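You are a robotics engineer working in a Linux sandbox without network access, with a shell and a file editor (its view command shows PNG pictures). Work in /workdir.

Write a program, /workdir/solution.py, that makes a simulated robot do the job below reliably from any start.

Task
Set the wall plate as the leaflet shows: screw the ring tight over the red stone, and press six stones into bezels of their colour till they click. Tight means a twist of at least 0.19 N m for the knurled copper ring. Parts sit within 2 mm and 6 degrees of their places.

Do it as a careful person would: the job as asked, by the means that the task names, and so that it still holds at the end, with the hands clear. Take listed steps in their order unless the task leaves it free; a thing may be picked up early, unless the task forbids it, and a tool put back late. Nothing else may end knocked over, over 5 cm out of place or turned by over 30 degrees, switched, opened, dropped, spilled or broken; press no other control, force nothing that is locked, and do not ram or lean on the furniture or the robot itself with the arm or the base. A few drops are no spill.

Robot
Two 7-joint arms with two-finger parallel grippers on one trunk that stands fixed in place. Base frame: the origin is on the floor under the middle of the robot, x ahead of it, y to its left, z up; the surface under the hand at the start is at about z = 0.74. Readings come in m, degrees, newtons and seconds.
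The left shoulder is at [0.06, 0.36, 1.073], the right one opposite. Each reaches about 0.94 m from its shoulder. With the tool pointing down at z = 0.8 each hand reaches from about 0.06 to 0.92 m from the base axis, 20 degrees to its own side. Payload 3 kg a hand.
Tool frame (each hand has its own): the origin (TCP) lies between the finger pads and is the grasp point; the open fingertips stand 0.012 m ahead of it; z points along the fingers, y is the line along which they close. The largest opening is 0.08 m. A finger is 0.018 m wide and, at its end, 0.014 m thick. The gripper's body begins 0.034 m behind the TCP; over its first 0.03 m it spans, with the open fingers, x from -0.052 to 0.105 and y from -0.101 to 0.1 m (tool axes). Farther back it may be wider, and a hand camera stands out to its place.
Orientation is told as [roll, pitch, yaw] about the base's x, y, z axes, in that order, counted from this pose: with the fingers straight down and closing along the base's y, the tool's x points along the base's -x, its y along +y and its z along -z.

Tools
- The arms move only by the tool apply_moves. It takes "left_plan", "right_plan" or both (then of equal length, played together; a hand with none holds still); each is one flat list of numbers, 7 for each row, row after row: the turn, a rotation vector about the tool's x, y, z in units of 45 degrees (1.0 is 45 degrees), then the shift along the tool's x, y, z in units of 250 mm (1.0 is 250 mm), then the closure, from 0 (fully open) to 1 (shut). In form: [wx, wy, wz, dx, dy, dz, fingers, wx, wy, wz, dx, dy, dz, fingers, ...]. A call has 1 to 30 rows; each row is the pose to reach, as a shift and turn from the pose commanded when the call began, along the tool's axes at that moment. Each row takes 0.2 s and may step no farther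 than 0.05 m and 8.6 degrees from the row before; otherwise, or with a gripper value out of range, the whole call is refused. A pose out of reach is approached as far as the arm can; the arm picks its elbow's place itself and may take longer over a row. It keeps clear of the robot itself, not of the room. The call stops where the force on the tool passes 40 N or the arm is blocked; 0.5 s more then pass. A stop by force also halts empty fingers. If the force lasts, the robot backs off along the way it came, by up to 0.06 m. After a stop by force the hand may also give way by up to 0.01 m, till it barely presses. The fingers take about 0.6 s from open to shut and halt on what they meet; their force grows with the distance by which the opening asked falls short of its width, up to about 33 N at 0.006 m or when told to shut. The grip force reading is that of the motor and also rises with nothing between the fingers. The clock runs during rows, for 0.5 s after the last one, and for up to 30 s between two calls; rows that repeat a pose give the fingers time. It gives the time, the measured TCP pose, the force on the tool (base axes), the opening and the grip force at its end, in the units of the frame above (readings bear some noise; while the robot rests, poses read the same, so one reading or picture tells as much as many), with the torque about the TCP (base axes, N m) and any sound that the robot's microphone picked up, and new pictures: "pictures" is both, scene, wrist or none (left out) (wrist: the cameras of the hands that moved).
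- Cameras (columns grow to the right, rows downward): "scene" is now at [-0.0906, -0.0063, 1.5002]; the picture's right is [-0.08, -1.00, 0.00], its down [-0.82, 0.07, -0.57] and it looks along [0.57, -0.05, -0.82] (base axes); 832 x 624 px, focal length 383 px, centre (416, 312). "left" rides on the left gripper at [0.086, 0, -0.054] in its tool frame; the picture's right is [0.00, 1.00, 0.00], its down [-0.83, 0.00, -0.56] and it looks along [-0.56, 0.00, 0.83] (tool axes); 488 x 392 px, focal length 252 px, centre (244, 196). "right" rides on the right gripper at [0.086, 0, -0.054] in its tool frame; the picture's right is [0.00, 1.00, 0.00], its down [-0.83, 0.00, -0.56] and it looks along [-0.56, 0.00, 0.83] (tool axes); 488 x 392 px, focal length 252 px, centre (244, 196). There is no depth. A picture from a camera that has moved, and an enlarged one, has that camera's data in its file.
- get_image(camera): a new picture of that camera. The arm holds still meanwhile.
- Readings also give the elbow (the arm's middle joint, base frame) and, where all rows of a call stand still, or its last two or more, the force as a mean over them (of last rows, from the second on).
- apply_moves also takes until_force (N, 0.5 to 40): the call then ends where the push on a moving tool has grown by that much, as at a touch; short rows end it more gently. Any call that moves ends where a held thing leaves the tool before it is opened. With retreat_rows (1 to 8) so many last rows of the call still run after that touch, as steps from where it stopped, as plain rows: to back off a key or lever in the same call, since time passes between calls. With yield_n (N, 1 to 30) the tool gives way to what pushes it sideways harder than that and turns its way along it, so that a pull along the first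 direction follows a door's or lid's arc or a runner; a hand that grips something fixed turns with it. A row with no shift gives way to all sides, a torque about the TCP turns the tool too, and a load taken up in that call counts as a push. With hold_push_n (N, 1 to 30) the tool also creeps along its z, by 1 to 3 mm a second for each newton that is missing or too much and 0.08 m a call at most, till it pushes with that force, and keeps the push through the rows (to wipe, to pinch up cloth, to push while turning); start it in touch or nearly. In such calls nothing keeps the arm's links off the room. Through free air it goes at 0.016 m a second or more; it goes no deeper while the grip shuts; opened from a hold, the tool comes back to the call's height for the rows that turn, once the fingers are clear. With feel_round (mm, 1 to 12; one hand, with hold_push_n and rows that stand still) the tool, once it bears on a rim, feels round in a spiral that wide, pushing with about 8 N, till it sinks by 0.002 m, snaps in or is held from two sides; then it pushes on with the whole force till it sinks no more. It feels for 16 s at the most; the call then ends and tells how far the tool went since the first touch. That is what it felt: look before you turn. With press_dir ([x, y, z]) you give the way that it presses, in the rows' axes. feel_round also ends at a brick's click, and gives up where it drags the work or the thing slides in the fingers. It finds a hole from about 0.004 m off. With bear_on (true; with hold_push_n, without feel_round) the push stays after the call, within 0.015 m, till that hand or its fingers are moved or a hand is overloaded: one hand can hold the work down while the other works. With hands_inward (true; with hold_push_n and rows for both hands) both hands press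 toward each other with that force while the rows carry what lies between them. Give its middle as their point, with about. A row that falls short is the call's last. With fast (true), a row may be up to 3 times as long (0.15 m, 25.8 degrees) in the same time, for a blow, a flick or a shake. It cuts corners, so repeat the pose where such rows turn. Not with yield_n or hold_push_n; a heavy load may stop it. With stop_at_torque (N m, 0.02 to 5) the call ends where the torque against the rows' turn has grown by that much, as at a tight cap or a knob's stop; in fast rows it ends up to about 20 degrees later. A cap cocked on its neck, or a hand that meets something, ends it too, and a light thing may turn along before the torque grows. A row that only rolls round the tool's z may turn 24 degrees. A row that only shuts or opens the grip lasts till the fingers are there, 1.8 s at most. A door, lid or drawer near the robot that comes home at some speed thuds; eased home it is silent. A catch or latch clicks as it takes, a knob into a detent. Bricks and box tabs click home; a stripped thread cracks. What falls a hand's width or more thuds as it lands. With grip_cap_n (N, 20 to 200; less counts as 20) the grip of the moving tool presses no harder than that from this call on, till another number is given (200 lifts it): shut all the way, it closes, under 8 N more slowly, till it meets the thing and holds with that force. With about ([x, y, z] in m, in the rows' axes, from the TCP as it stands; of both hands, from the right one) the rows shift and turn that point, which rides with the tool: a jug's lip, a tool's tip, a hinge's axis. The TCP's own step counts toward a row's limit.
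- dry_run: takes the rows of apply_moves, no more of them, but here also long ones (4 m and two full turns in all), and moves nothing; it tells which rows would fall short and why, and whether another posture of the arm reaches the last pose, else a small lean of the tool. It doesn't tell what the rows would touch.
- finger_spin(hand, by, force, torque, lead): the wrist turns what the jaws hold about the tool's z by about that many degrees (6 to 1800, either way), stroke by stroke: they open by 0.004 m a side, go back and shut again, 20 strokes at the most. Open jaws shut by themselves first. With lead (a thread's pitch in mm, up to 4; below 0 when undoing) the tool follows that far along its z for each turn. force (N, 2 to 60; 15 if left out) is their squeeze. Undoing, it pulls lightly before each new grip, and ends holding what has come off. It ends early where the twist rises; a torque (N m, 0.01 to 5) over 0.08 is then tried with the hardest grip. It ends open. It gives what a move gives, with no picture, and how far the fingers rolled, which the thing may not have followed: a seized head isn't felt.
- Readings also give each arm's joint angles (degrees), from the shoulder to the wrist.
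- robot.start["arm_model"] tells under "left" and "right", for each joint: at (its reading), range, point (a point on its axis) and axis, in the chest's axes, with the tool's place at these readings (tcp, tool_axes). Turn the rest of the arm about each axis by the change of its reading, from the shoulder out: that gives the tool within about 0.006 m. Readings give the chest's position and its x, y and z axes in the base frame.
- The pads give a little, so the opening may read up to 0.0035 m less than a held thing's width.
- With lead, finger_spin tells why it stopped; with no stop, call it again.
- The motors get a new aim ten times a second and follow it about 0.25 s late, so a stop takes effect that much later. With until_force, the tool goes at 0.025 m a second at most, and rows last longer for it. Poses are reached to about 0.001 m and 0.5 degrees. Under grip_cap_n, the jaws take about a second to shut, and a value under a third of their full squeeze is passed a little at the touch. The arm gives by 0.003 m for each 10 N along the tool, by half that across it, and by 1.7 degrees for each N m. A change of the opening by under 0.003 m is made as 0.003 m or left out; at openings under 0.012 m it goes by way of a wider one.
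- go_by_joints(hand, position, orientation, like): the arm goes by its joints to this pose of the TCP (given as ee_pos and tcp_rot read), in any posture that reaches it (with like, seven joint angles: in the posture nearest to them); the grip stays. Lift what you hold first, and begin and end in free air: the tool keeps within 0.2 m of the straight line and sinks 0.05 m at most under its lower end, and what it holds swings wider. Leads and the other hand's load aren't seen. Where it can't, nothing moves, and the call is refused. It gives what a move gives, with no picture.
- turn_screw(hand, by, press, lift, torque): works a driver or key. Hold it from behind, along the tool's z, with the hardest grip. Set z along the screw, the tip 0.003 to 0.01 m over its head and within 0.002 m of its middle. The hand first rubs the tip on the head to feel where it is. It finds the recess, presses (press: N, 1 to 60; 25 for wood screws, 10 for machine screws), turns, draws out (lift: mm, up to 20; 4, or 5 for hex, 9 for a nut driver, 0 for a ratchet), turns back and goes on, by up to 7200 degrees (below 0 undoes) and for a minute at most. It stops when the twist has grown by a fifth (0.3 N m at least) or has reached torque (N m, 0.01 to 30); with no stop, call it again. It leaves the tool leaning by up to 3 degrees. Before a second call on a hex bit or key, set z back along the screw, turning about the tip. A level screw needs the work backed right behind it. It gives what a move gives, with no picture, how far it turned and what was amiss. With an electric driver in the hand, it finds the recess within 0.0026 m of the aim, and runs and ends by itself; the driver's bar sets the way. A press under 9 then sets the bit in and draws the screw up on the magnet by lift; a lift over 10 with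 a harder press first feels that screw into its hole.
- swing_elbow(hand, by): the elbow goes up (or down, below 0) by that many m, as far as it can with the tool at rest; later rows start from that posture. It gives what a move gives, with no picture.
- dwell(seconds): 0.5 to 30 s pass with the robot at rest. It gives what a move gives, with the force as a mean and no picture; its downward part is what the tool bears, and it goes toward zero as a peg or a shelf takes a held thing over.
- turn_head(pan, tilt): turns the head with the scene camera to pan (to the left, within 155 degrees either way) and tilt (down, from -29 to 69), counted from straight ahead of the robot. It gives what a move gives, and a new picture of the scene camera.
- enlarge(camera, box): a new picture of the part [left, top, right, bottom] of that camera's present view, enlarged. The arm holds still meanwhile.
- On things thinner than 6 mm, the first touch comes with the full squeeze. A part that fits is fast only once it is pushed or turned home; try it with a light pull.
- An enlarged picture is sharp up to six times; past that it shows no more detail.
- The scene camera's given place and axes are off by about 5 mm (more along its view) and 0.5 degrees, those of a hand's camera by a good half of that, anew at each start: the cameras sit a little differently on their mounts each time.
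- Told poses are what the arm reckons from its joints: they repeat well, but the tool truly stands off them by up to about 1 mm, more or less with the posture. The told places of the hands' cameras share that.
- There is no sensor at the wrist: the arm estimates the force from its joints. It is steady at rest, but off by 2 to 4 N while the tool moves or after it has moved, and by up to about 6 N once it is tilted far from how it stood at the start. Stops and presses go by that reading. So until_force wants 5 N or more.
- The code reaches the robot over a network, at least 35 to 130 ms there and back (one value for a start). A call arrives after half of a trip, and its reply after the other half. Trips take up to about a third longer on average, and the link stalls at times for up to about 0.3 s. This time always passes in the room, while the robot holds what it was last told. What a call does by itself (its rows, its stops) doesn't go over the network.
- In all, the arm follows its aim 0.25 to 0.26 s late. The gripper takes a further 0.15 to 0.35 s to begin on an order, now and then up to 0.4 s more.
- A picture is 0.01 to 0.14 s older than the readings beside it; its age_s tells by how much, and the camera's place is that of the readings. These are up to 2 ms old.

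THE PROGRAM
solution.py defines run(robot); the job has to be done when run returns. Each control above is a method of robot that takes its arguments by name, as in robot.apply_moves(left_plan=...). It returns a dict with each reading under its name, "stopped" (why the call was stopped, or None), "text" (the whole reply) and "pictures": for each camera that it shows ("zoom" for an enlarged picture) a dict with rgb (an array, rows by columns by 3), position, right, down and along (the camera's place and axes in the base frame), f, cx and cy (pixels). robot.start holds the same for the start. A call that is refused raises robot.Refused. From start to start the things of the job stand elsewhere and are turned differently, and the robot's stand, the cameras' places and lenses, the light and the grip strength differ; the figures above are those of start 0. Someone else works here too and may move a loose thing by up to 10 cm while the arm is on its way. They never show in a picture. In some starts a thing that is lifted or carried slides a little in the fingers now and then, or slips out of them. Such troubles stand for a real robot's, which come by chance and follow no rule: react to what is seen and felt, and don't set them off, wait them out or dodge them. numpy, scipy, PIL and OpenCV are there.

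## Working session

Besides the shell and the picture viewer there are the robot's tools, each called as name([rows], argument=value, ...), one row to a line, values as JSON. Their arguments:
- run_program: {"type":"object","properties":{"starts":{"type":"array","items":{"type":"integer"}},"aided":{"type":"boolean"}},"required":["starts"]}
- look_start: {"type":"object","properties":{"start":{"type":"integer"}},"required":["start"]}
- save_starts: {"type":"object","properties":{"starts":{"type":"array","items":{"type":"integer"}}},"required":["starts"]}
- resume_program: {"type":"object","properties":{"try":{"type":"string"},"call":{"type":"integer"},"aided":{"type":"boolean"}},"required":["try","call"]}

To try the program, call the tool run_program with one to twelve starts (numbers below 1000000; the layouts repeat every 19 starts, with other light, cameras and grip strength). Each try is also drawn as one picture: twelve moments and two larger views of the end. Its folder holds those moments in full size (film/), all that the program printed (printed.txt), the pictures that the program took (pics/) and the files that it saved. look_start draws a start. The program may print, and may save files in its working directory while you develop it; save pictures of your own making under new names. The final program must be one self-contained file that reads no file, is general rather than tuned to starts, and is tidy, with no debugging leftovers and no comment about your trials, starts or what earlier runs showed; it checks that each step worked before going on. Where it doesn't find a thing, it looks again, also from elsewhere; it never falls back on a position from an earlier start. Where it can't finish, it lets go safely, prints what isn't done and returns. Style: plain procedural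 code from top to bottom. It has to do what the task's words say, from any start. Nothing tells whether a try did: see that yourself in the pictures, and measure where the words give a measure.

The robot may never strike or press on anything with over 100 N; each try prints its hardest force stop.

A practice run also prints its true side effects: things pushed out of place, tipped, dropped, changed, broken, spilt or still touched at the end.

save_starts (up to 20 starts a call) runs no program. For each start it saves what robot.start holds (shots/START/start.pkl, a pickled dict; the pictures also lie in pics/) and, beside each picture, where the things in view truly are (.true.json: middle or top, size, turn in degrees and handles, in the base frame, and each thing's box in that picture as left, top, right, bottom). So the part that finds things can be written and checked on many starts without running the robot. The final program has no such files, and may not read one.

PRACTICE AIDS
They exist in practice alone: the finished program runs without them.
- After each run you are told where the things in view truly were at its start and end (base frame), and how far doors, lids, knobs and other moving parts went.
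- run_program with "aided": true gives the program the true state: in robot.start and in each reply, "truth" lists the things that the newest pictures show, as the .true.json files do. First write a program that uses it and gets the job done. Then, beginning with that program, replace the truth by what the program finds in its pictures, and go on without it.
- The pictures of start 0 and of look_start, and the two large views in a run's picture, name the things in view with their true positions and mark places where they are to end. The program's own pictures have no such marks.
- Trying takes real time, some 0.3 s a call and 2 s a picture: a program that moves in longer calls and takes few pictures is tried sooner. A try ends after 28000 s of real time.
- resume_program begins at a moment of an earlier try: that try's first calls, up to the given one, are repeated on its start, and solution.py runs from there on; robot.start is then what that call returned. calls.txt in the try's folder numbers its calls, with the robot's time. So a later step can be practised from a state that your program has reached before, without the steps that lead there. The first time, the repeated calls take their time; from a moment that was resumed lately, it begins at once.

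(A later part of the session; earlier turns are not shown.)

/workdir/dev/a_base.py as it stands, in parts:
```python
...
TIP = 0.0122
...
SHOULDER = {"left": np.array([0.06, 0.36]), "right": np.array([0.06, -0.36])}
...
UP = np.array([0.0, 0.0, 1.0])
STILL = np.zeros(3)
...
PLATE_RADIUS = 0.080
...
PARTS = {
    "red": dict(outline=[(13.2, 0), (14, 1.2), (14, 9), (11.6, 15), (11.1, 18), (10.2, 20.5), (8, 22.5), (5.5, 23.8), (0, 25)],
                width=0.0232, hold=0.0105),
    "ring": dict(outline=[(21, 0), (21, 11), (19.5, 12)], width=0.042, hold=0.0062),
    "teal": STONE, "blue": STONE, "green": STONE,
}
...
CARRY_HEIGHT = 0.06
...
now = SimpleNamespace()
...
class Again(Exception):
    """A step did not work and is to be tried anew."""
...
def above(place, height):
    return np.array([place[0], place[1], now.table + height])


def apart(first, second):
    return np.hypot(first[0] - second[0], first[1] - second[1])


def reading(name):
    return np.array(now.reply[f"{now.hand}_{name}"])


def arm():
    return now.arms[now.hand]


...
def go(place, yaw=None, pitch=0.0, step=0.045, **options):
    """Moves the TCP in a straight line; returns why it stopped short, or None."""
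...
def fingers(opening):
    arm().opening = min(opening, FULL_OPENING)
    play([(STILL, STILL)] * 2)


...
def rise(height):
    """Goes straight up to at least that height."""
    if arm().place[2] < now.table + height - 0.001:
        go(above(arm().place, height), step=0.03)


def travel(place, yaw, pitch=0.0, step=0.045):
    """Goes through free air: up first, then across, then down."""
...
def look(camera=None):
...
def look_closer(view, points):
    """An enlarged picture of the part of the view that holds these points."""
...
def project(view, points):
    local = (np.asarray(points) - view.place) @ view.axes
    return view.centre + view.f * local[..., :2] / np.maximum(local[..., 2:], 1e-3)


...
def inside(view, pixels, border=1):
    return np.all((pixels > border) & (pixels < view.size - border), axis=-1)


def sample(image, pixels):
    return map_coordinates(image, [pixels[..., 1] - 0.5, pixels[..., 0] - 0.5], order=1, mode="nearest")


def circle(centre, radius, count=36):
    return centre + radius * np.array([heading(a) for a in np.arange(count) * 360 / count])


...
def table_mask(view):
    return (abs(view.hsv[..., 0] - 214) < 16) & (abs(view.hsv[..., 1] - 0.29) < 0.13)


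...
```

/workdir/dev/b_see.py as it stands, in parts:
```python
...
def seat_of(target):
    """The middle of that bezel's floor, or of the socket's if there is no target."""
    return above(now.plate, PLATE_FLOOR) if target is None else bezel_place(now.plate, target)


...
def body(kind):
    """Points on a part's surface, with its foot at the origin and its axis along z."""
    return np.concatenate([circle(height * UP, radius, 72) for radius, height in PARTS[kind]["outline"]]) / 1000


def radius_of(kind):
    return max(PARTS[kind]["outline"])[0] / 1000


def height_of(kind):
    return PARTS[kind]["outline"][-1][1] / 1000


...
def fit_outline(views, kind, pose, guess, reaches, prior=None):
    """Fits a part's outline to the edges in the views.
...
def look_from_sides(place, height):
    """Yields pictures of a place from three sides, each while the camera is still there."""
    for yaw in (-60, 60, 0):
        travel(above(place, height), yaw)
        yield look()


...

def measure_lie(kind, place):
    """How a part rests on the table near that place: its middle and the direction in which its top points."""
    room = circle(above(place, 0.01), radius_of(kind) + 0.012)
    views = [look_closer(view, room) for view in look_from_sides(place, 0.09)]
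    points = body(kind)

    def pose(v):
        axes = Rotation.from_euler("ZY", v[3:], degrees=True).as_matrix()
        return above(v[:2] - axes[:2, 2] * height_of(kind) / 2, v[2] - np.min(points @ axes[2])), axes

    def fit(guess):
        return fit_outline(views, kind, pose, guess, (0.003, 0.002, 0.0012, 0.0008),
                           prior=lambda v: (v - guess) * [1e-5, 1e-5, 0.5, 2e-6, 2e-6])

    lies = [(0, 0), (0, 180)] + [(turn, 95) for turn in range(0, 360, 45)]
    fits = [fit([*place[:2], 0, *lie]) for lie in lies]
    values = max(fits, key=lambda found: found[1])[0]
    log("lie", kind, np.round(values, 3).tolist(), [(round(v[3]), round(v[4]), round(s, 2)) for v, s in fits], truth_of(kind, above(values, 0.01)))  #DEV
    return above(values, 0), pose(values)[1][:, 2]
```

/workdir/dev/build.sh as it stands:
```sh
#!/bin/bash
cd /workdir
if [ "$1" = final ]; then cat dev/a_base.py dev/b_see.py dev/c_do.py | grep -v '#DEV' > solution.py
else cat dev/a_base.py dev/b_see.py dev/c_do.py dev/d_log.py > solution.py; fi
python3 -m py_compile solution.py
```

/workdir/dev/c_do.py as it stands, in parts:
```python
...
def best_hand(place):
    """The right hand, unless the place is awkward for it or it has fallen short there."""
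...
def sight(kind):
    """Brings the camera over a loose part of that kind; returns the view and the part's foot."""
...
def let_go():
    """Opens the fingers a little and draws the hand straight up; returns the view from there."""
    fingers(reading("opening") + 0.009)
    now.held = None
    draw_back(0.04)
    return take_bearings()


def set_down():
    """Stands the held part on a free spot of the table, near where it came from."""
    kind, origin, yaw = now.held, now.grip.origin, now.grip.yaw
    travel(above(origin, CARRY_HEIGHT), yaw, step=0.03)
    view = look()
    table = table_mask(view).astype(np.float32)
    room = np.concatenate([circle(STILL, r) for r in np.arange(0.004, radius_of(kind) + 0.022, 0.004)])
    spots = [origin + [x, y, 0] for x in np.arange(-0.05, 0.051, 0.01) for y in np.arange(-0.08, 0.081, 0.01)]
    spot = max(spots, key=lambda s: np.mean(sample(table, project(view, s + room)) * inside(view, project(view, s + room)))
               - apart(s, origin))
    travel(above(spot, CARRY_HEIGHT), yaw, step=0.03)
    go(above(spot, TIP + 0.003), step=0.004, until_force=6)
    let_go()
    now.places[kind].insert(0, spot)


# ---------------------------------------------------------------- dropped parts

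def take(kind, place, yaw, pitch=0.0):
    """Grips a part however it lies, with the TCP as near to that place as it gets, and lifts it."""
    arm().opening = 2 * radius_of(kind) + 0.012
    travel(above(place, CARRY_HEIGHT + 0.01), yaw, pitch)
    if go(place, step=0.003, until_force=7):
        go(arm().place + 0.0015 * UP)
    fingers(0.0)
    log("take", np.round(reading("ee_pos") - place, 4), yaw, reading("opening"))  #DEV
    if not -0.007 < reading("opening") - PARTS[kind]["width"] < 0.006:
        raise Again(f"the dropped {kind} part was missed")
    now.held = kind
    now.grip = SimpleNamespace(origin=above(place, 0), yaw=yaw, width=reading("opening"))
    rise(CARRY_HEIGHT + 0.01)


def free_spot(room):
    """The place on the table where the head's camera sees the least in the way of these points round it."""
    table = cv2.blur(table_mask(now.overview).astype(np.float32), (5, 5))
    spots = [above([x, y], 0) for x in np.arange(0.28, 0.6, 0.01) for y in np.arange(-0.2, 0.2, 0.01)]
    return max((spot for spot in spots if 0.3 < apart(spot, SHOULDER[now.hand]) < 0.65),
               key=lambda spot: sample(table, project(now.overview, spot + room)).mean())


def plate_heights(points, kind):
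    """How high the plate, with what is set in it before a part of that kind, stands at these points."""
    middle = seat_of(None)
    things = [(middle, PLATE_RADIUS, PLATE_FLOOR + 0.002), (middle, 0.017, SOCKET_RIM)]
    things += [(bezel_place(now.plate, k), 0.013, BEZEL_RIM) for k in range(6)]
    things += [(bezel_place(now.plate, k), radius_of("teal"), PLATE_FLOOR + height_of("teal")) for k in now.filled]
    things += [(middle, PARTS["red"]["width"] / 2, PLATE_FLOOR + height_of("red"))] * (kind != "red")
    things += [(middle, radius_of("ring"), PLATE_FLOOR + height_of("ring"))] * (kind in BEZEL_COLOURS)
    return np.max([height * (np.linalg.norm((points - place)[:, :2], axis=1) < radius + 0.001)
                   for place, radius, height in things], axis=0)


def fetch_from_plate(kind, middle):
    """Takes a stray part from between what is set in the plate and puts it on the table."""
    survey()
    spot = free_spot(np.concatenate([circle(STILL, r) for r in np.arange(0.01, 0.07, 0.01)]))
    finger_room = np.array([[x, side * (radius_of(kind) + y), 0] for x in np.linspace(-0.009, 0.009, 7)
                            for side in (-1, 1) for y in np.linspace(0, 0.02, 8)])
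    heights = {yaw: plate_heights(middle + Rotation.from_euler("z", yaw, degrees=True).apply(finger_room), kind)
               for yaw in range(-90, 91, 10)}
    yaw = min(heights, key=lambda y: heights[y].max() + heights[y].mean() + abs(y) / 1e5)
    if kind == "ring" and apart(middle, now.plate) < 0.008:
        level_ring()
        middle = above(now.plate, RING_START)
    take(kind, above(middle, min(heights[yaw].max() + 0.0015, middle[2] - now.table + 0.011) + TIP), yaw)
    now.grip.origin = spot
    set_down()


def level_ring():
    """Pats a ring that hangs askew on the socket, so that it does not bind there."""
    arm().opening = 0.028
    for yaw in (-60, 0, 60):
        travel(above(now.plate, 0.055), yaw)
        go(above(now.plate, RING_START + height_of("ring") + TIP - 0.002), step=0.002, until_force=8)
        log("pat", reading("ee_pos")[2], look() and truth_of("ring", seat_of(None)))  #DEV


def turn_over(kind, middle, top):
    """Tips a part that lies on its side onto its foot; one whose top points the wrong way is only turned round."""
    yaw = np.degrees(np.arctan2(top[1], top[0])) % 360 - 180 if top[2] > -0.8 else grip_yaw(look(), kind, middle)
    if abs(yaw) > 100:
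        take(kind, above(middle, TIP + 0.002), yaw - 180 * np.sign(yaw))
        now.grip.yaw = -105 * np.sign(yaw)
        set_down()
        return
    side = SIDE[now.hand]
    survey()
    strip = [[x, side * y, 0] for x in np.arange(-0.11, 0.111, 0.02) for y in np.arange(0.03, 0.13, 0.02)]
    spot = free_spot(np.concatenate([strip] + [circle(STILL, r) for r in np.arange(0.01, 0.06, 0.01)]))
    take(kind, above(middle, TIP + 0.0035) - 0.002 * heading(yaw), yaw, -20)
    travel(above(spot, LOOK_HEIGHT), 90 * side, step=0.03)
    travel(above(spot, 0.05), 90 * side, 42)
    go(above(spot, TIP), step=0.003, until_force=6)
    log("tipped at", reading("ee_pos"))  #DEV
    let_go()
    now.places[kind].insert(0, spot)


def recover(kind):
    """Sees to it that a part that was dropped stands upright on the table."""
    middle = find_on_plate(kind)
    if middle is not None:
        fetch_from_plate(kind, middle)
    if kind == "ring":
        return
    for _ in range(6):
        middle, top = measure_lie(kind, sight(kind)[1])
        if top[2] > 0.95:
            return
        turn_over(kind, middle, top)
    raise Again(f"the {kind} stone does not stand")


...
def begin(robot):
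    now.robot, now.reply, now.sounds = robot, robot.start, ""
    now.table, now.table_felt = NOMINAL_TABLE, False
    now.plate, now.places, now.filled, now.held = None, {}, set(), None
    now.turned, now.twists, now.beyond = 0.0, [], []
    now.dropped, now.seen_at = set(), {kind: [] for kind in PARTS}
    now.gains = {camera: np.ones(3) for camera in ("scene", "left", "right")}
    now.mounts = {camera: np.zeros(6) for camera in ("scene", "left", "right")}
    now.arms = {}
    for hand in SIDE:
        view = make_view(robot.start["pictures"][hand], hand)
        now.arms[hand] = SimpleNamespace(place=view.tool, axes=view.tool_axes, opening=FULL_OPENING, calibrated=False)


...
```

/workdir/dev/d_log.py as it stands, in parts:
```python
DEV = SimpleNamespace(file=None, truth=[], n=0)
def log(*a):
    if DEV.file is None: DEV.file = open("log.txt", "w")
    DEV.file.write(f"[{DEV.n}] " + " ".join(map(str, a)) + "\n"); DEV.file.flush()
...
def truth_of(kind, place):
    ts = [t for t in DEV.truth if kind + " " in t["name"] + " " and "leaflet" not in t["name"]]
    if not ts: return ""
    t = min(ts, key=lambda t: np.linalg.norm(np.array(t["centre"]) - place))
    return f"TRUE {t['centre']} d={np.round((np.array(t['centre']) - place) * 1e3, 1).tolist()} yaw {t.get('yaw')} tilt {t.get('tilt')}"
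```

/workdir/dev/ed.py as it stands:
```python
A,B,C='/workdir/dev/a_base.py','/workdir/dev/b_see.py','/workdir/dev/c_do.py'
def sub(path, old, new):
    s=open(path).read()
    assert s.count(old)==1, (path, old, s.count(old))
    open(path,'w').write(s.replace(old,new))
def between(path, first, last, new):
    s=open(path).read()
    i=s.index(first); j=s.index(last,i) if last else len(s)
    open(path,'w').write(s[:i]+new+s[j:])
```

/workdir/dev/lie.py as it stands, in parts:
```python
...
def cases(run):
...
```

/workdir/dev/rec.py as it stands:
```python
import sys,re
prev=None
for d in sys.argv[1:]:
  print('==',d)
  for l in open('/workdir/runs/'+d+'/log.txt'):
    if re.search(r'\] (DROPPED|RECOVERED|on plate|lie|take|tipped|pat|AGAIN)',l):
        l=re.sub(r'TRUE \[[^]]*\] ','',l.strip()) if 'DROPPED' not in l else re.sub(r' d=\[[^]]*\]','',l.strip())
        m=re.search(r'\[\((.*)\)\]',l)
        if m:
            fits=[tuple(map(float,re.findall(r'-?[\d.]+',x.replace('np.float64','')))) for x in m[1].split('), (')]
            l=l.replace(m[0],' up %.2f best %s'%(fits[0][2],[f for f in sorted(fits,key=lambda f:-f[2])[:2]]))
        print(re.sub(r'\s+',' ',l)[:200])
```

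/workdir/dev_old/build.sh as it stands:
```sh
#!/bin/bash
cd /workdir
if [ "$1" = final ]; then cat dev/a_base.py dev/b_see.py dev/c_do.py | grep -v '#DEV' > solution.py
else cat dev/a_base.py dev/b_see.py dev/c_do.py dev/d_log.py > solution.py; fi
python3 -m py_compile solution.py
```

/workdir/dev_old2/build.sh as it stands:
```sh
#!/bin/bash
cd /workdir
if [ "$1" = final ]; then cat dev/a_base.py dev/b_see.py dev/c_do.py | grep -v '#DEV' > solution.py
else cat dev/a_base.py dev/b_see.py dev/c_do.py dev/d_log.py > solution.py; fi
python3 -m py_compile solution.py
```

run_program(starts=[3,16], aided=true)

```text
start 3: the program ran to its end; ended at 1126 s after 911 calls; force stops 1, the hardest at 40 N; side effects: none; picture: runs/017_start3/film.png
truly, at the start (base frame, m): engraved wall plate middle [0.485, -0.02, 0.748], turned -90.0 degrees; large red stone middle [0.362, 0.122, 0.752], turned 83.0 degrees; teal stone middle [0.339, 0.075, 0.749], turned -38.0 degrees; blue stone middle [0.532, -0.178, 0.749], turned -70.0 degrees; green stone middle [0.38, 0.047, 0.749], turned 1.0 degrees; teal stone middle [0.559, -0.131, 0.749], turned 1.0 degrees; blue stone middle [0.283, -0.05, 0.749], turned 93.0 degrees; green stone middle [0.411, -0.128, 0.749], turned -13.0 degrees; knurled copper ring middle [0.32, -0.11, 0.746], turned 75.0 degrees; yellow stone middle [0.485, -0.155, 0.749], turned -90.0 degrees; polish flask middle [0.625, -0.317, 0.787], turned -90.0 degrees; rouge stick middle [0.625, -0.397, 0.775], turned -90.0 degrees; round brass pill case middle [0.61, 0.24, 0.749], turned -90.0 degrees; wall plate leaflet middle [0.736, -0.015, 0.873], turned -92.0 degrees; brown mailer right back ear middle [0.46, 0.343, 0.741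], turned to 0.0 degrees (shut 90.0, open 0.0); white stone middle [0.555, 0.115, 0.749], turned -90.0 degrees
truly, at the end (base frame, m): engraved wall plate middle [0.24, -0.201, 0.748], turned -92.0 degrees; large red stone middle [0.24, -0.201, 0.759], turned 83.0 degrees; teal stone middle [0.29, 0.011, 0.749], turned -26.0 degrees; blue stone middle [0.284, -0.229, 0.756], turned 19.0 degrees; green stone middle [0.222, -0.172, 0.757], turned -115.0 degrees; teal stone middle [0.559, -0.131, 0.749], turned 1.0 degrees; blue stone middle [0.201, -0.165, 0.761], turned 76.0 degrees; green stone middle [0.262, -0.266, 0.757], turned -47.0 degrees; knurled copper ring middle [0.242, -0.206, 0.763], turned -171.0 degrees; brown mailer left outer wall middle [0.38, 0.559, 0.741], turned to -0.0 degrees (shut 90.0, open 0.0); brown mailer left wall top middle [0.38, 0.593, 0.741], turned to -0.0 degrees (shut 90.0, open 0.0); brown mailer left inner wall middle [0.38, 0.626, 0.741], turned to -0.0 degrees (shut 90.0, open 0.0); brown mailer front wall middle [0.298, 0.445, 0.741], turned to 0.0 degrees (shut 90.0, open 0.0); brown mailer middle [0.38, 0.445, 0.741], turned -90.0 degrees; brown mailer left back ear middle [0.46, 0.548, 0.741], turned to 0.0 degrees (shut 90.0, open 0.0); yellow stone middle [0.485, -0.155, 0.749], turned -90.0 degrees
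truly, parts that move: brown mailer right back ear turns from 90 (shut) to 0 (open) degrees: 0 at the start, 0 to 0 on the way, 0 at the end; brown mailer right inner wall turns from 90 (shut) to 0 (open) degrees: -0 at the start, -0 to -0 on the way, -0 at the end; brown mailer left front ear turns from 90 (shut) to 0 (open) degrees: -0 at the start, -0 to -0 on the way, -0 at the end; brown mailer left outer wall turns from 90 (shut) to 0 (open) degrees: -0 at the start, -0 to -0 on the way, -0 at the end; brown mailer left wall top turns from 90 (shut) to 0 (open) degrees: -0 at the start, -0 to -0 on the way, -0 at the end; brown mailer left inner wall turns from 90 (shut) to 0 (open) degrees: -0 at the start, -0 to -0 on the way, -0 at the end; brown mailer front wall turns from 90 (shut) to 0 (open) degrees: 0 at the start, 0 to 0 on the way, 0 at the end; brown mailer left back ear turns from 90 (shut) to 0 (open) degrees: 0 at the start, 0 to 0 on the way, 0 at the end

Trouble: the hand did not get where it was sent.
Trouble: the hand did not get where it was sent.
Trouble: the hand did not get where it was sent.
Trouble: the hand did not get where it was sent.
Trouble: the hand did not get where it was sent.
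Trouble: the hand did not get where it was sent.
Trouble: the hand did not get where it was sent.
Trouble: the hand did not get where it was sent.
Trouble: the hand did not get where it was sent.
Trouble: the hand did not get where it was sent.
Trouble: the hand did not get where it was sent.
Trouble: the hand did not get where it was sent.
Trouble: the hand did not get where it was sent.
Trouble: the hand did not get where it was sent.
Trouble: the hand did not get where it was sent.
Trouble: the hand did not get where it was sent.
Trouble: the hand did not get where it was sent.
Trouble: the hand did not get where it was sent.
Trouble: the hand did not get where it was sent.
Trouble: the hand did not get where it was sent.
Trouble: the hand did not get where it was sent.
Trouble: the hand did not get where it was sent.
Trouble: the hand did not get where it was sent.
Trouble: the hand did not get where it was sent.
Trouble: the hand did not get where it was sent.
Trouble: the hand did not get where it was sent.
Trouble: the hand did not get where it was sent.
Trouble: the hand did not get where it was sent.
Trouble: the hand did not get where it was sent.
Trouble: the hand did not get where it was sent.
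Trouble: the hand did not get where it was sent.
Trouble: the hand did not get where it was sent.
Trouble: the hand did not get where it was sent.
Trouble: the hand did not get where it was sent.
Trouble: the hand did not get where it was sent.
Trouble: the hand did not get where it was sent.
Trouble: the hand did not get where it was sent.
Trouble: the hand did not get where it was sent.
Trouble: the hand did not get where it was sent.
Trouble: the hand did not get where it was sent.
Trouble: the hand did not get where it was sent.
Trouble: the hand did not get where it was sent.
Trouble: the hand did not get where it was sent.
Trouble: the hand did not get where it was sent.
Trouble: the hand did not get where it was sent.
Trouble: the hand did not get where it was sent.
Trouble: the hand did not get where it was sent.
Trouble: the hand did not get where it was sent.
Trouble: the hand did not get where it was sent.
Trouble: the hand did not get where it was sent.
Trouble: the hand did not get where it was sent.

start 16: the program crashed; ended at 2215 s after 1541 calls; force stops 0; side effects: none; picture: runs/017_start16/film.png
truly, at the start (base frame, m): engraved wall plate middle [0.481, 0.001, 0.748], turned -93.0 degrees; large red stone middle [0.499, 0.117, 0.752], turned 101.0 degrees; teal stone middle [0.341, 0.123, 0.749], turned 66.0 degrees; blue stone middle [0.543, 0.173, 0.749], turned -168.0 degrees; green stone middle [0.373, -0.145, 0.749], turned -32.0 degrees; teal stone middle [0.293, 0.144, 0.749], turned -64.0 degrees; blue stone middle [0.383, 0.181, 0.749], turned 110.0 degrees; green stone middle [0.353, -0.051, 0.749], turned 153.0 degrees; knurled copper ring middle [0.334, 0.067, 0.746], turned 176.0 degrees; yellow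 stone middle [0.485, -0.155, 0.749], turned -90.0 degrees; brown mailer right lid wing middle [0.542, 0.351, 0.741], turned to 0.0 degrees (shut 90.0, open 0.0); polish flask middle [0.625, -0.317, 0.787], turned -90.0 degrees; round brass pill case middle [0.61, 0.24, 0.749], turned -90.0 degrees; brown mailer right back ear middle [0.46, 0.343, 0.741], turned to 0.0 degrees (shut 90.0, open 0.0); brown mailer lid middle [0.542, 0.445, 0.741], turned to -0.0 degrees (shut 90.0, open 0.0); brown mailer right wall top middle [0.38, 0.297, 0.741], turned to -0.0 degrees (shut 90.0, open 0.0)
truly, at the end (base frame, m): engraved wall plate middle [0.468, -0.005, 0.748], turned -97.0 degrees; large red stone middle [0.468, -0.005, 0.759], turned -109.0 degrees; teal stone middle [0.463, 0.027, 0.756], turned -84.0 degrees; blue stone middle [0.51, -0.037, 0.756], turned 144.0 degrees; green stone middle [0.56, -0.128, 0.749], turned -37.0 degrees; teal stone middle [0.475, 0.046, 0.756], turned -12.0 degrees; blue stone middle [0.427, 0.026, 0.756], turned 130.0 degrees; green stone middle [0.42, -0.025, 0.756], turned 153.0 degrees; knurled copper ring middle [0.468, -0.005, 0.756], turned -145.0 degrees; yellow stone middle [0.485, -0.155, 0.749], turned -90.0 degrees; wall plate leaflet middle [0.732, -0.012, 0.873], turned -88.0 degrees; polish flask middle [0.625, -0.317, 0.787], turned -90.0 degrees; white stone middle [0.555, 0.115, 0.749], turned -90.0 degrees; brown mailer left outer wall middle [0.38, 0.559, 0.741], turned to -0.0 degrees (shut 90.0, open 0.0); brown mailer left wall top middle [0.38, 0.593, 0.741], turned to -0.0 degrees (shut 90.0, open 0.0); brown mailer left inner wall middle [0.38, 0.626, 0.741], turned to -0.0 degrees (shut 90.0, open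 0.0)
truly, parts that move: brown mailer right lid wing turns from 90 (shut) to 0 (open) degrees: 0 at the start, 0 to 0 on the way, 0 at the end; brown mailer right back ear turns from 90 (shut) to 0 (open) degrees: 0 at the start, 0 to 0 on the way, 0 at the end; brown mailer lid turns from 90 (shut) to 0 (open) degrees: -0 at the start, -0 to -0 on the way, -0 at the end; brown mailer right wall top turns from 90 (shut) to 0 (open) degrees: -0 at the start, -0 to -0 on the way, -0 at the end; brown mailer right outer wall turns from 90 (shut) to 0 (open) degrees: -0 at the start, -0 to -0 on the way, -0 at the end; brown mailer right inner wall turns from 90 (shut) to 0 (open) degrees: -0 at the start, -0 to -0 on the way, -0 at the end; brown mailer left front ear turns from 90 (shut) to 0 (open) degrees: -0 at the start, -0 to -0 on the way, -0 at the end; brown mailer left outer wall turns from 90 (shut) to 0 (open) degrees: -0 at the start, -0 to -0 on the way, -0 at the end
Trouble: the ring part slipped out.
Trouble: the ring part slipped out.
Trouble: the ring part slipped out.
Trouble: the teal stone does not stand.
Trouble: the dropped teal part was missed.
Trouble: the dropped teal part was missed.
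Trouble: the dropped teal part was missed.
Trouble: the dropped teal part was missed.
Trouble: the dropped teal part was missed.
Trouble: the dropped teal part was missed.
Trouble: the dropped teal part was missed.
Trouble: the dropped teal part was missed.
Trouble: the dropped teal part was missed.
Trouble: the dropped teal part was missed.
Trouble: the dropped teal part was missed.
Trouble: the dropped teal part was missed.
Trouble: the dropped teal part was missed.
Trouble: the dropped teal part was missed.
Trouble: the dropped teal part was missed.
Trouble: the dropped teal part was missed.
Trouble: the dropped teal part was missed.
Trouble: the dropped teal part was missed.
Trouble: the dropped teal part was missed.
Trouble: the dropped teal part was missed.
call budget
```

```bash
cd /workdir && python3 dev/rec.py 017_start3 2>/dev/null | grep -v "did not get where" | sed -E 's/ plate \[.*//; s/up 0.9.*best.*d=/UP d=/' | head -36 | cut -c1-150;  python3 dev/rec.py 017_start16 2>/dev/null | sed -E 's/ plate \[[^]]*\]$//; s/up (0.9|1.0).*best.*d=/UP d=/' | grep -v "take \[\|RECOVERED True.*tilt 0" | head -70 | cut -c1-150
```

```text
== 017_start3
[40] DROPPED red [ 0.027 -0.015] 0 TRUE [0.483, -0.019, 0.759] yaw 78.0 tilt 180
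[48] on plate red [ 0.4835 -0.02 0.767 ] 0.77 d=[-0.5, 1.0, -8.0] yaw 78.0 tilt 180
[57] take [ 0.0009 0.0004 -0.0007] 70 0.0267
[78] lie red [0.293, 0.01, -0.001, -2.403, 166.456] up 0.48 best [(-2.0, 166.0, 0.74), (-11.0, 75.0, 0.51)] d=[-1.5, -0.0, 40.1] yaw 78.0 tilt 180
[89] take [-0.0002 0.0015 0.0001] 0 0.0267
[94] tipped at [ 0.3497 -0.059 0.7554]
[110] lie red [0.35, -0.059, 0.001, 90.339, 108.172] up 0.45 best [(90.0, 108.0, 0.91), (-13.0, 91.0, 0.5)] d=[-0.6, 0.5, 3.1] yaw -4.0 tilt 108
[120] take [-0.0005 0. 0.0007] -89.66112605291663 0.0265
[125] tipped at [0.3406 0.1004 0.7611]
[141] lie red [0.34, 0.1, 0.005, 57.338, 103.786] up 0.44 best [(57.0, 104.0, 0.49), (-2.0, 172.0, 0.45)] d=[-0.5, 0.4, 7.1] yaw 9.0 tilt 37
[144] take [-0. 0.0002 0.0005] 57.33793608842413 0.0276
[165] lie red [0.367, 0.108, 0.0, 3.095, 0.181] UP d=[-0.1, 1.1, 2.1] yaw 68.0 tilt 0
[166] RECOVERED True d=[-0.2, 0.2, 12.1] yaw 68.0 tilt 0
[180] DROPPED teal [-0.034 -0.039] 0 TRUE [0.446, -0.071, 0.756] yaw -26.0 tilt 0
[188] on plate teal [ 0.4457 -0.072 0.7583] 0.91 d=[0.3, 1.0, -2.3] yaw -26.0 tilt 0
[197] take [-0.0011 0.0005 -0.0005] -10 0.0182
[218] lie teal [0.29, 0.01, 0.0, -3.984, 0.155] up 1.00 best [(-4.0, 0.0, 1.0), (13.0, 180.0, 0.98)] d=[-0.4, 1.1, -0.9] yaw -26.0 tilt 0
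[219] RECOVERED True d=[-1.4, 0.7, 9.4] yaw -26.0 tilt 0
[228] on plate red [ 0.4856 -0.0205 0.7595] 0.0 d=[-118.6, 129.5, -7.5] yaw 68.0 tilt 0
[241] lie red [0.367, 0.108, 0.001, 6.623, -0.443] UP d=[0.1, 1.2, 2.1] yaw 68.0 tilt 0
[273] DROPPED ring [-0.003 0.004] 0 TRUE [0.484, -0.018, 0.762] yaw 93.0 tilt 19
[281] on plate ring [ 0.4853 -0.0193 0.7593] 0.73 d=[-1.3, 1.3, 2.7] yaw 93.0 tilt 19
[290] take [-0.0003 0.0003 0.0006] 60 0.0419
[299] RECOVERED True d=[1.5, -1.6, 40.3] yaw 95.0 tilt 0
[313] DROPPED ring [ 0.007 -0.004] 0 TRUE [0.487, -0.026, 0.763] yaw -176.0 tilt 31
[321] on plate ring [ 0.4884 -0.0261 0.7579] 0.73 d=[-1.4, 0.1, 5.1] yaw -176.0 tilt 31
[330] take [-0.0004 0.0011 -0. ] 30 0.0405
[359] RECOVERED False d=[11.4, 24.3, -136.1] yaw -172.0 tilt 31
[377] AGAIN in drop the ring part was not found
[391] AGAIN in drop the ring part was not found
[405] AGAIN in drop the ring part was not found
[419] AGAIN in drop the ring part was not found
[872] DROPPED green [ 0.029 -0.018] 0 TRUE [0.262, -0.266, 0.757] yaw -47.0 tilt 93
[884] RECOVERED False d=[-42.5, 36.3, -18.3] yaw -115.0 tilt 93
== 017_start16
[42] DROPPED red [-0.002 0.068] 0 TRUE [0.469, 0.118, 0.753] yaw -4.0 tilt 108
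[50] on plate red [0.4639 0.0964 0.7557] 0.11 d=[5.1, 21.6, -2.7] yaw -4.0 tilt 108
[64] lie red [0.468, 0.118, -0.0, 282.268, 108.089] up 0.50 best [(282.0, 108.0, 0.74), (290.0, 113.0, 0.72)] d=[0.9, -0.2, 3.3] yaw -4.0 tilt 108
[88] lie red [0.47, 0.118, -0.001, 253.95, 109.154] up 0.44 best [(254.0, 109.0, 0.79), (12.0, 100.0, 0.57)] d=[1.2, 0.5, 3.3] yaw -30.0 tilt 108
[104] tipped at [ 0.4003 -0.1099 0.7615]
[120] lie red [0.403, -0.128, -0.001, 13.683, -0.385] up 0.76 best [(14.0, 0.0, 0.76), (302.0, 77.0, 0.56)] d=[1.0, 0.4, 2.3] yaw -121.0 tilt 0
[135] DROPPED teal [-0.029 0.004] 0 TRUE [0.452, -0.003, 0.756] yaw -133.0 tilt 0
[143] on plate teal [ 0.4507 -0.0038 0.7567] 0.82 d=[1.3, 0.8, -0.7] yaw -133.0 tilt 0
[173] lie teal [0.301, -0.161, -0.001, -17.205, -1.327] up 0.86 best [(-17.0, -1.0, 0.86), (-22.0, 179.0, 0.81)] d=[0.2, -0.3, -0.7] yaw -134.0 tilt 0
[183] on plate red [0.4804 0.0008 0.7592] 0.0 d=[-76.4, -128.8, -7.2] yaw -121.0 tilt 0
[196] lie red [0.403, -0.128, -0.001, -6.398, 0.613] up 0.77 best [(-6.0, 1.0, 0.77), (265.0, 85.0, 0.57)] d=[1.0, 0.2, 2.3] yaw -121.0 tilt 0
[228] DROPPED ring [0.008 0.002] 0 TRUE [0.489, 0.003, 0.763] yaw 142.0 tilt 31
[236] on plate ring [0.4873 0.0032 0.7575] 0.8 d=[1.7, -0.2, 5.5] yaw 142.0 tilt 31
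[268] DROPPED ring [0.001 0.009] 0 TRUE [0.481, 0.001, 0.756] yaw 167.0 tilt 0
[276] on plate ring [0.4803 0.0009 0.7549] 0.72 d=[0.7, 0.1, 1.1] yaw 167.0 tilt 0
[308] DROPPED ring [-0.008 -0.002] 0 TRUE [0.481, 0.001, 0.756] yaw -176.0 tilt 0
[316] on plate ring [4.797e-01 7.000e-04 7.551e-01] 0.72 d=[1.3, 0.3, 0.9] yaw -176.0 tilt 0
[348] DROPPED ring [-0. 0.009] 0 TRUE [0.48, -0.001, 0.756] yaw -176.0 tilt 0
[356] on plate ring [ 4.790e-01 -7.000e-04 7.553e-01] 0.72 d=[1.0, -0.3, 0.7] yaw -176.0 tilt 0
[388] DROPPED ring [-0.012 -0.002] 0 TRUE [0.478, -0.005, 0.763] yaw -166.0 tilt 31
[396] on plate ring [ 0.4779 -0.0044 0.7578] 0.74 d=[0.1, -0.6, 5.2] yaw -166.0 tilt 31
[405] pat 0.7865 d=[1.0, 3.7, 17.1] yaw -158.0 tilt 26
[409] pat 0.7866 d=[2.0, 1.7, 20.1] yaw -158.0 tilt 8
[413] pat 0.7835 d=[-1.0, 4.7, 16.1] yaw -176.0 tilt 31
[418] AGAIN the ring part slipped out
[427] on plate ring [ 0.4764 -0.0048 0.7579] 0.74 d=[0.6, -0.2, 5.1] yaw -180.0 tilt 29
[436] pat 0.7806 d=[2.1, 6.8, 15.1] yaw -171.0 tilt 18
[440] pat 0.7811 d=[1.1, 8.8, 9.1] yaw -171.0 tilt 0
[444] pat 0.7738 d=[1.1, 8.8, 9.1] yaw -171.0 tilt 0
[449] AGAIN the ring part slipped out
[458] on plate ring [ 0.4735 -0.0047 0.7551] 0.72 d=[1.5, 0.7, 0.9] yaw -178.0 tilt 0
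[467] pat 0.7744 d=[1.5, 8.5, 9.1] yaw -178.0 tilt 0
[471] pat 0.7811 d=[1.5, 8.5, 9.1] yaw -178.0 tilt 0
[475] pat 0.7774 d=[1.5, 8.5, 9.1] yaw -178.0 tilt 0
[480] AGAIN the ring part slipped out
[489] on plate ring [ 0.4682 -0.0076 0.7551] 0.72 d=[0.8, 0.6, 0.9] yaw -173.0 tilt 0
[521] DROPPED ring [-0.027 -0.008] 0 TRUE [0.442, -0.024, 0.76] yaw -158.0 tilt 6
[529] on plate ring [ 0.4415 -0.0244 0.7578] 0.82 d=[0.5, 0.4, 2.2] yaw -158.0 tilt 6
[556] on plate ring [ 0.4652 -0.001 0.7542] 0.13 d=[-184.2, 2.0, -8.2] yaw -154.0 tilt 0
[582] on plate teal [ 0.4651 -0.0088 0.7555] 0.35 d=[-124.1, 131.8, -6.5] yaw 66.0 tilt 0
[595] lie teal [0.301, -0.161, -0.006, -12.309, 179.679] up 0.81 best [(-12.0, 180.0, 0.86), (-1.0, 0.0, 0.81)] d=[-0.2, -0.1, -0.7] yaw -134.0 tilt 0
[611] tipped at [ 0.3301 -0.11 0.7569]
[627] lie teal [0.327, -0.111, -0.002, 269.652, 91.92] up 0.63 best [(270.0, 92.0, 0.8), (273.0, 98.0, 0.79)] d=[0.5, 0.6, 0.3] yaw 178.0 tilt 93
[643] tipped at [ 0.5602 -0.1098 0.768 ]
[659] lie teal [0.56, -0.113, -0.006, -12.128, 179.903] up 0.59 best [(-12.0, 180.0, 0.74), (74.0, 96.0, 0.65)] d=[0.8, 0.1, -0.7] yaw 25.0 tilt 0
[675] tipped at [ 0.3301 -0.1121 0.7571]
[691] lie teal [0.327, -0.112, -0.001, 267.572, 92.12] up 0.64 best [(268.0, 92.0, 0.91), (268.0, 96.0, 0.8)] d=[0.2, -0.3, 0.3] yaw 5.0 tilt 93
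[707] tipped at [ 0.56 -0.1092 0.7607]
[723] lie teal [0.56, -0.116, -0.006, 25.986, 183.388] up 0.70 best [(26.0, 183.0, 0.74), (-1.0, 2.0, 0.7)] d=[1.2, 0.2, -0.7] yaw 113.0 tilt 0
[739] tipped at [ 0.3296 -0.1107 0.7574]
[755] lie teal [0.329, -0.111, -0.001, 272.67, 90.394] up 0.64 best [(273.0, 91.0, 0.73), (273.0, 90.0, 0.73)] d=[0.9, 0.3, -0.7] yaw 3.0 tilt 93
[771] tipped at [ 0.5609 -0.1104 0.7579]
[774] AGAIN the teal stone does not stand
[783] on plate teal [0.4708 0.0454 0.7554] 0.36 d=[-129.8, 77.6, -6.4] yaw 66.0 tilt 0
[796] lie teal [0.56, -0.114, -0.006, -7.817, 179.689] up 0.61 best [(-8.0, 180.0, 0.74), (204.0, 76.0, 0.62)] d=[1.0, 0.2, -0.7] yaw -154.0 tilt 0
[812] tipped at [ 0.3303 -0.1122 0.7571]
[828] lie teal [0.328, -0.113, -0.001, 268.516, 93.657] up 0.63 best [(269.0, 94.0, 0.83), (269.0, 92.0, 0.81)] d=[0.1, 0.0, -0.7] yaw -173.0 tilt 93
[844] tipped at [ 0.5603 -0.1104 0.7564]
[860] lie teal [0.563, -0.114, -0.001, -2.119, 0.241] up 0.82 best [(-2.0, 0.0, 0.82), (7.0, 181.0, 0.75)] d=[0.5, -0.1, -0.7] yaw -71.0 tilt 0
[949] DROPPED teal [-0.018 0.019] 0 TRUE [0.461, 0.027, 0.756] yaw -84.0 tilt 0
[957] on plate teal [0.4595 0.0266 0.7561] 0.79 d=[1.5, 0.4, -0.1] yaw -84.0 tilt 0
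[967] AGAIN the dropped teal part was missed
[979] on plate teal [0.4602 0.0267 0.7572] 0.79 d=[1.8, -0.7, -1.2] yaw -84.0 tilt 0
[988] AGAIN the dropped teal part was missed
[1000] on plate teal [0.4601 0.0266 0.7572] 0.79 d=[1.9, -0.6, -1.2] yaw -84.0 tilt 0
[1010] AGAIN the dropped teal part was missed
[1022] on plate teal [0.4615 0.0273 0.7567] 0.76 d=[1.5, -0.3, -0.7] yaw -84.0 tilt 0
[1032] AGAIN the dropped teal part was missed
[1041] on plate teal [0.4615 0.0269 0.756 ] 0.77 d=[1.5, 0.1, -0.0] yaw -84.0 tilt 0
```

```bash
cd /workdir && awk -F'[][]' '$2>=964 && $2<=967' runs/017_start16/log.txt | sed -E 's/ e=\[[^]]*\]//; s/Tz=[^ ]* //' | cut -c1-190; awk -F'[][]' '$2>=414 && $2<=418 || $2>=477 && $2<=480' runs/017_start16/log.txt | sed -E 's/ e=\[[^]]*\]//; s/Tz=[^ ]* //' | cut -c1-190; grep "did not get" -B1 runs/017_start3/log.txt | head -2 | cut -c1-250
```

```text
[964]   . t=1393.3 r n=7 p=[0.4601, 0.0265, 0.81] r=[0.2, 0.0, 50.0] F=[0.0, 3.9, 2.7] o=0.0322 g=0.1   
[965]   . t=1396.9 r n=14 p=[0.4604, 0.0267, 0.7739] r=[0.2, 0.0, 50.0] F=[-0.4, 1.4, 2.8] o=0.0322 g=0.0 {'until_force': 7}  stopped in row 14 (right hand): the force on the tool changed by
[966]   . t=1397.9 r n=2 p=[0.4603, 0.0268, 0.7757] r=[0.2, -0.1, 50.0] F=[0.0, 1.2, 2.3] o=0.0322 g=0.1   
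[967]   . t=1399.3 r n=2 p=[0.4602, 0.0269, 0.7772] r=[0.2, -0.1, 50.0] F=[-0.8, 3.1, 5.9] o=0.0 g=20.8   
[967] take [0.0007 0.0003 0.0046] 50 0.0
[967] AGAIN the dropped teal part was missed
[414]   . t=569.4 r n=2 p=[0.477, -0.0099, 0.8101] r=[-0.1, 0.2, 60.0] F=[0.4, 0.8, -0.8] o=0.0535 g=0.0   
[415]   . t=573.2 r n=16 p=[0.4772, -0.0087, 0.8095] r=[0.2, 0.0, -50.1] F=[-1.1, 0.7, 1.9] o=0.0535 g=0.0   
[416]   . t=577.0 r n=16 p=[0.4773, -0.0084, 0.7651] r=[0.2, 0.0, -50.0] F=[-0.5, -0.6, 1.3] o=0.0535 g=0.0 {'until_force': 7}  
[417]   . t=578.9 r n=2 p=[0.4775, -0.0079, 0.7653] r=[0.2, 0.1, -50.4] F=[0.0, 3.2, 1.5] o=0.0406 g=26.6   
[417] take [-0.0005  0.0008 -0.0002] -50 0.0406
[418]   . t=580.4 r n=3 p=[0.477, -0.0082, 0.8098] r=[0.3, -0.1, -50.3] F=[-0.6, 2.5, 2.2] o=0.023 g=0.0   stopped in row 3 (right hand): the held thing left the tool; the commanded 
[418] AGAIN the ring part slipped out
[477]   . t=681.9 r n=18 p=[0.4734, -0.013, 0.8098] r=[0.2, 0.0, -70.0] F=[2.0, 1.6, 3.5] o=0.054 g=0.2   
[478]   . t=685.7 r n=16 p=[0.4741, -0.0125, 0.7657] r=[0.2, 0.0, -69.9] F=[1.1, 1.2, 0.6] o=0.054 g=0.0 {'until_force': 7}  
[479]   . t=687.6 r n=2 p=[0.4744, -0.0125, 0.7661] r=[0.4, 0.0, -70.0] F=[3.8, 4.9, 0.0] o=0.0409 g=27.0   
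[479] take [ 0.0009 -0.      0.0006] -70 0.0409
[480]   . t=688.6 r n=3 p=[0.4731, -0.0129, 0.8095] r=[0.4, 0.0, -70.0] F=[-0.3, -0.2, 0.9] o=0.0056 g=0.1   stopped in row 3 (right hand): the held thing left the tool; the commanded 
[480] AGAIN the ring part slipped out
[334]   . t=478.9 r n=4 p=[0.2401, -0.2074, 0.8007] r=[0.4, 0.2, 29.7] F=[-0.2, 0.6, -12.2] Tz=-0.02 o=0.0405 g=42.3 e=[-0.01, -0.23, 1.36]   stopped in row 4 (right hand): the arm was blocked (hand on something outsi
[334] AGAIN the hand did not get where it was sent
```

```bash
cd /workdir && cat > dev/t.py <<'E'
from ed import *
between(B,'''def measure_lie(''',None,'''def measure_lie(views, kind, place):
    """How a part rests on the table near that place: its middle and the direction in which its top points."""
    points = body(kind)

    def pose(v):
        axes = Rotation.from_euler("ZY", v[2:], degrees=True).as_matrix()
        sunk = 0.0005 * (1 - axes[2, 2] ** 2)
        return above(v[:2] - axes[:2, 2] * height_of(kind) / 2, -np.min(points @ axes[2]) - sunk), axes

    def fit(guess):
        return fit_outline(views, kind, pose, guess, (0.003, 0.002, 0.0012, 0.0008),
                           prior=lambda v: (v - guess) * [1e-5, 1e-5, 2e-6, 2e-6])

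    lies = [(0, 0), (0, 180)] + [(turn, 95) for turn in range(0, 360, 45)]
    fits = [fit([*place[:2], *lie]) for lie in lies]
    values = max(fits, key=lambda found: found[1])[0]
    log("lie", kind, np.round(values, 3).tolist(), [(round(v[2]), round(v[3]), round(s, 2)) for v, s in fits], truth_of(kind, above(values, 0.01)))  #DEV
    return above(values, 0), pose(values)[1][:, 2]


def plate_follows(before, after):
    """Tells whether the plate has moved with the hand between two of its pictures."""
    points = np.concatenate([circle(seat_of(None), r, 120) for r in np.arange(0.02, PLATE_RADIUS, 0.004)])
    old, new = project(before, points), project(after, points)
    seen = inside(before, old) & inside(after, new) & (old[:, 1] - before.centre[1] < 0.17 * before.f)
    was = sample(before.rgb[..., 0], old[seen])
    carried, left = (abs(sample(after.rgb[..., 0], pixels[seen]) - was).mean() for pixels in (old, new))
    log("follows", round(carried, 1), round(left, 1), seen.sum(), truth_of("engraved", seat_of(None)))  #DEV
    return carried < left
''')
between(C,'def level_ring','def turn_over','')
between(C,'def take(','def plate_heights','''def take(kind, place, yaw, pitch=0.0):
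    """Grips a part however it lies, with the TCP as near to that place as it gets."""
    arm().opening = 2 * radius_of(kind) + 0.012
    travel(above(place, CARRY_HEIGHT + 0.01), yaw, pitch)
    if go(place, step=0.003, until_force=7):
        go(arm().place + 0.0005 * UP)
    fingers(0.0)
    log("take", np.round(reading("ee_pos") - place, 4), yaw, reading("opening"))  #DEV
    if not -0.007 < reading("opening") - PARTS[kind]["width"] < 0.006:
        raise Again(f"the dropped {kind} part was missed")
    now.held = kind
    now.grip = SimpleNamespace(origin=above(place, 0), yaw=yaw, width=reading("opening"))


def free_spot(room):
    """The bare place on the table where the head's camera sees the least in the way of these points round it."""
    table = cv2.blur(table_mask(now.overview).astype(np.float32), (5, 5))
    near = np.concatenate([circle(STILL, r) for r in np.arange(0.005, 0.045, 0.01)])
    spots = [above([x, y], 0) for x in np.arange(0.28, 0.6, 0.01) for y in np.arange(-0.2, 0.2, 0.01)]
    return max((spot for spot in spots if 0.3 < apart(spot, SHOULDER[now.hand]) < 0.65),
               key=lambda spot: 8 * sample(table, project(now.overview, spot + near)).mean()
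               + sample(table, project(now.overview, spot + room)).mean())


''')
between(C,'    spot = free_spot(np.concatenate([circle(STILL, r) for r in np.arange(0.01, 0.07','def turn_over','''    spot = free_spot(circle(STILL, 0.06))
    finger_room = np.array([[x, side * (radius_of(kind) + y), 0] for x in np.linspace(-0.009, 0.009, 7)
                            for side in (-1, 1) for y in np.linspace(0, 0.02, 8)])
    heights = {yaw: plate_heights(middle + Rotation.from_euler("z", yaw, degrees=True).apply(finger_room), kind)
               for yaw in range(-90, 91, 10)}
    yaw = min(heights, key=lambda y: heights[y].max() + heights[y].mean() + abs(y) / 1e5
              + 0.002 * sum(abs(y - tried) < 30 for tried in now.tried_yaws))
    now.tried_yaws.append(yaw)
    take(kind, above(middle, min(heights[yaw].max() + 0.001, middle[2] - now.table + 0.006) + TIP), yaw)
    before = look()
    go(before.tool + 0.015 * UP, step=0.005)
    if plate_follows(before, look()):
        go(before.tool, step=0.003, until_force=6)
        let_go()
        raise Again(f"the {kind} part binds on the plate")
    now.tried_yaws, now.grip.origin = [], spot
    set_down()


''')
sub(C,'''    strip = [[x, side * y, 0] for x in np.arange(-0.11, 0.111, 0.02) for y in np.arange(0.03, 0.13, 0.02)]
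    spot = free_spot(np.concatenate([strip] + [circle(STILL, r) for r in np.arange(0.01, 0.06, 0.01)]))
''','''    spot = free_spot([[x, side * y, 0] for x in np.arange(-0.11, 0.111, 0.01) for y in np.arange(0.03, 0.13, 0.01)])
''')
sub(C,'''        middle, top = measure_lie(kind, sight(kind)[1])
''','''        foot = sight(kind)[1]
        room = circle(above(foot, 0.01), radius_of(kind) + 0.012)
        middle, top = measure_lie([look_closer(view, room) for view in look_from_sides(foot, 0.09)], kind, foot)
''')
sub(C,'''    now.dropped, now.seen_at = set(), {kind: [] for kind in PARTS}
''','''    now.dropped, now.tried_yaws, now.seen_at = set(), [], {kind: [] for kind in PARTS}
''')
between(C,'def set_down','# ---------------------------------------------------------------- dropped','''def set_down():
    """Stands the held part on a free spot of the table, near where it came from."""
    kind, yaw = now.held, now.grip.yaw
    rise(CARRY_HEIGHT + 0.01)
    go(above(now.grip.origin, CARRY_HEIGHT + 0.01), yaw, step=0.03)
    view = look()
    table = table_mask(view).astype(np.float32)
    room = np.concatenate([circle(STILL, r) for r in np.arange(0.004, radius_of(kind) + 0.022, 0.004)])

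    def merit(spot):
        pixels = project(view, spot + room)
        return (np.mean(sample(table, pixels) * inside(view, pixels)) - apart(spot, view.tool)
                - 0.1 * (best_hand(spot) != "right"))

    spots = [above(view.tool, 0) + [x, y, 0] for x in np.arange(-0.05, 0.051, 0.01) for y in np.arange(-0.08, 0.081, 0.01)]
    go(above(max(spots, key=merit), CARRY_HEIGHT), yaw, step=0.03)
    go(above(arm().place, TIP + 0.002), step=0.003, until_force=6)
    now.places[kind].insert(0, above(let_go().tool, 0))


''')
E
python3 dev/t.py && sed -i 's/tipped|pat|AGAIN/tipped|follows|AGAIN/' dev/rec.py; dev/build.sh && cat > dev/t.py <<'E'
from lie import *
s.truth_of=lambda *a:''
for run in ('016_start2','017_start3','017_start16'):
  o=[]
  try:
    for kind,tr,tilt,ty,views in cases(run):
        rec={}
        s.log=lambda *a: rec.update(a=a)
        m,top=s.measure_lie(views,kind,tr+np.random.uniform(-.002,.002,3))
        f=rec['a'][3]; best=max(f,key=lambda x:x[2])
        other=max([x[2] for x in f if abs(abs(x[1])-abs(best[1]))>40 or (60<best[1]<130 and abs((x[0]-best[0]+180)%360-180)>35)] or [0])
        o.append(f"{kind[0]}{tilt}:{best[1]} {best[2]:.2f}/{other:.2f}")
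  except AssertionError as e: print(e)
  print(run,' | '.join(o))
E
python3 dev/t.py
```

```text
016_start2 r108:110 0.91/0.44 | r108:106 0.83/0.44 | r0:1 0.88/0.54 | r0:2 0.91/0.46 | t0:0 1.00/0.58 | b93:93 0.98/0.60 | b93:93 0.95/0.58 | b0:0 0.99/0.58 | r0:0 0.94/0.50 | t0:0 1.00/0.52 | b0:-1 0.98/0.56 | t93:93 0.96/0.57 | t0:1 1.00/0.62 | b93:94 0.97/0.66 | b93:94 0.93/0.60 | b168:189 0.87/0.68 | b93:92 0.98/0.68 | g93:93 0.90/0.60 | g90:89 0.81/0.63 | g168:191 0.95/0.67 | g168:190 0.96/0.69 | g168:189 0.86/0.66 | g168:190 0.96/0.71
017_start3 r180:181 0.85/0.51 | r108:103 0.81/0.43 | r37:112 0.44/0.44 | r0:1 0.94/0.43 | t0:-1 1.00/0.60 | r0:2 0.95/0.43
017_start16 r108:108 0.75/0.50 | r108:110 0.78/0.50 | r0:0 0.65/0.50 | t0:0 0.84/0.62 | r0:0 0.64/0.56 | t0:0 0.66/0.60 | t93:90 0.64/0.63 | t0:90 0.58/0.56 | t93:90 0.81/0.64 | t0:94 0.53/0.52 | t93:90 0.72/0.62 | t0:91 0.53/0.52 | t93:90 0.65/0.61 | t0:94 0.56/0.54 | b0:0 0.61/0.57 | b0:90 0.55/0.54 | g0:90 0.65/0.60 | g0:90 0.61/0.55
```

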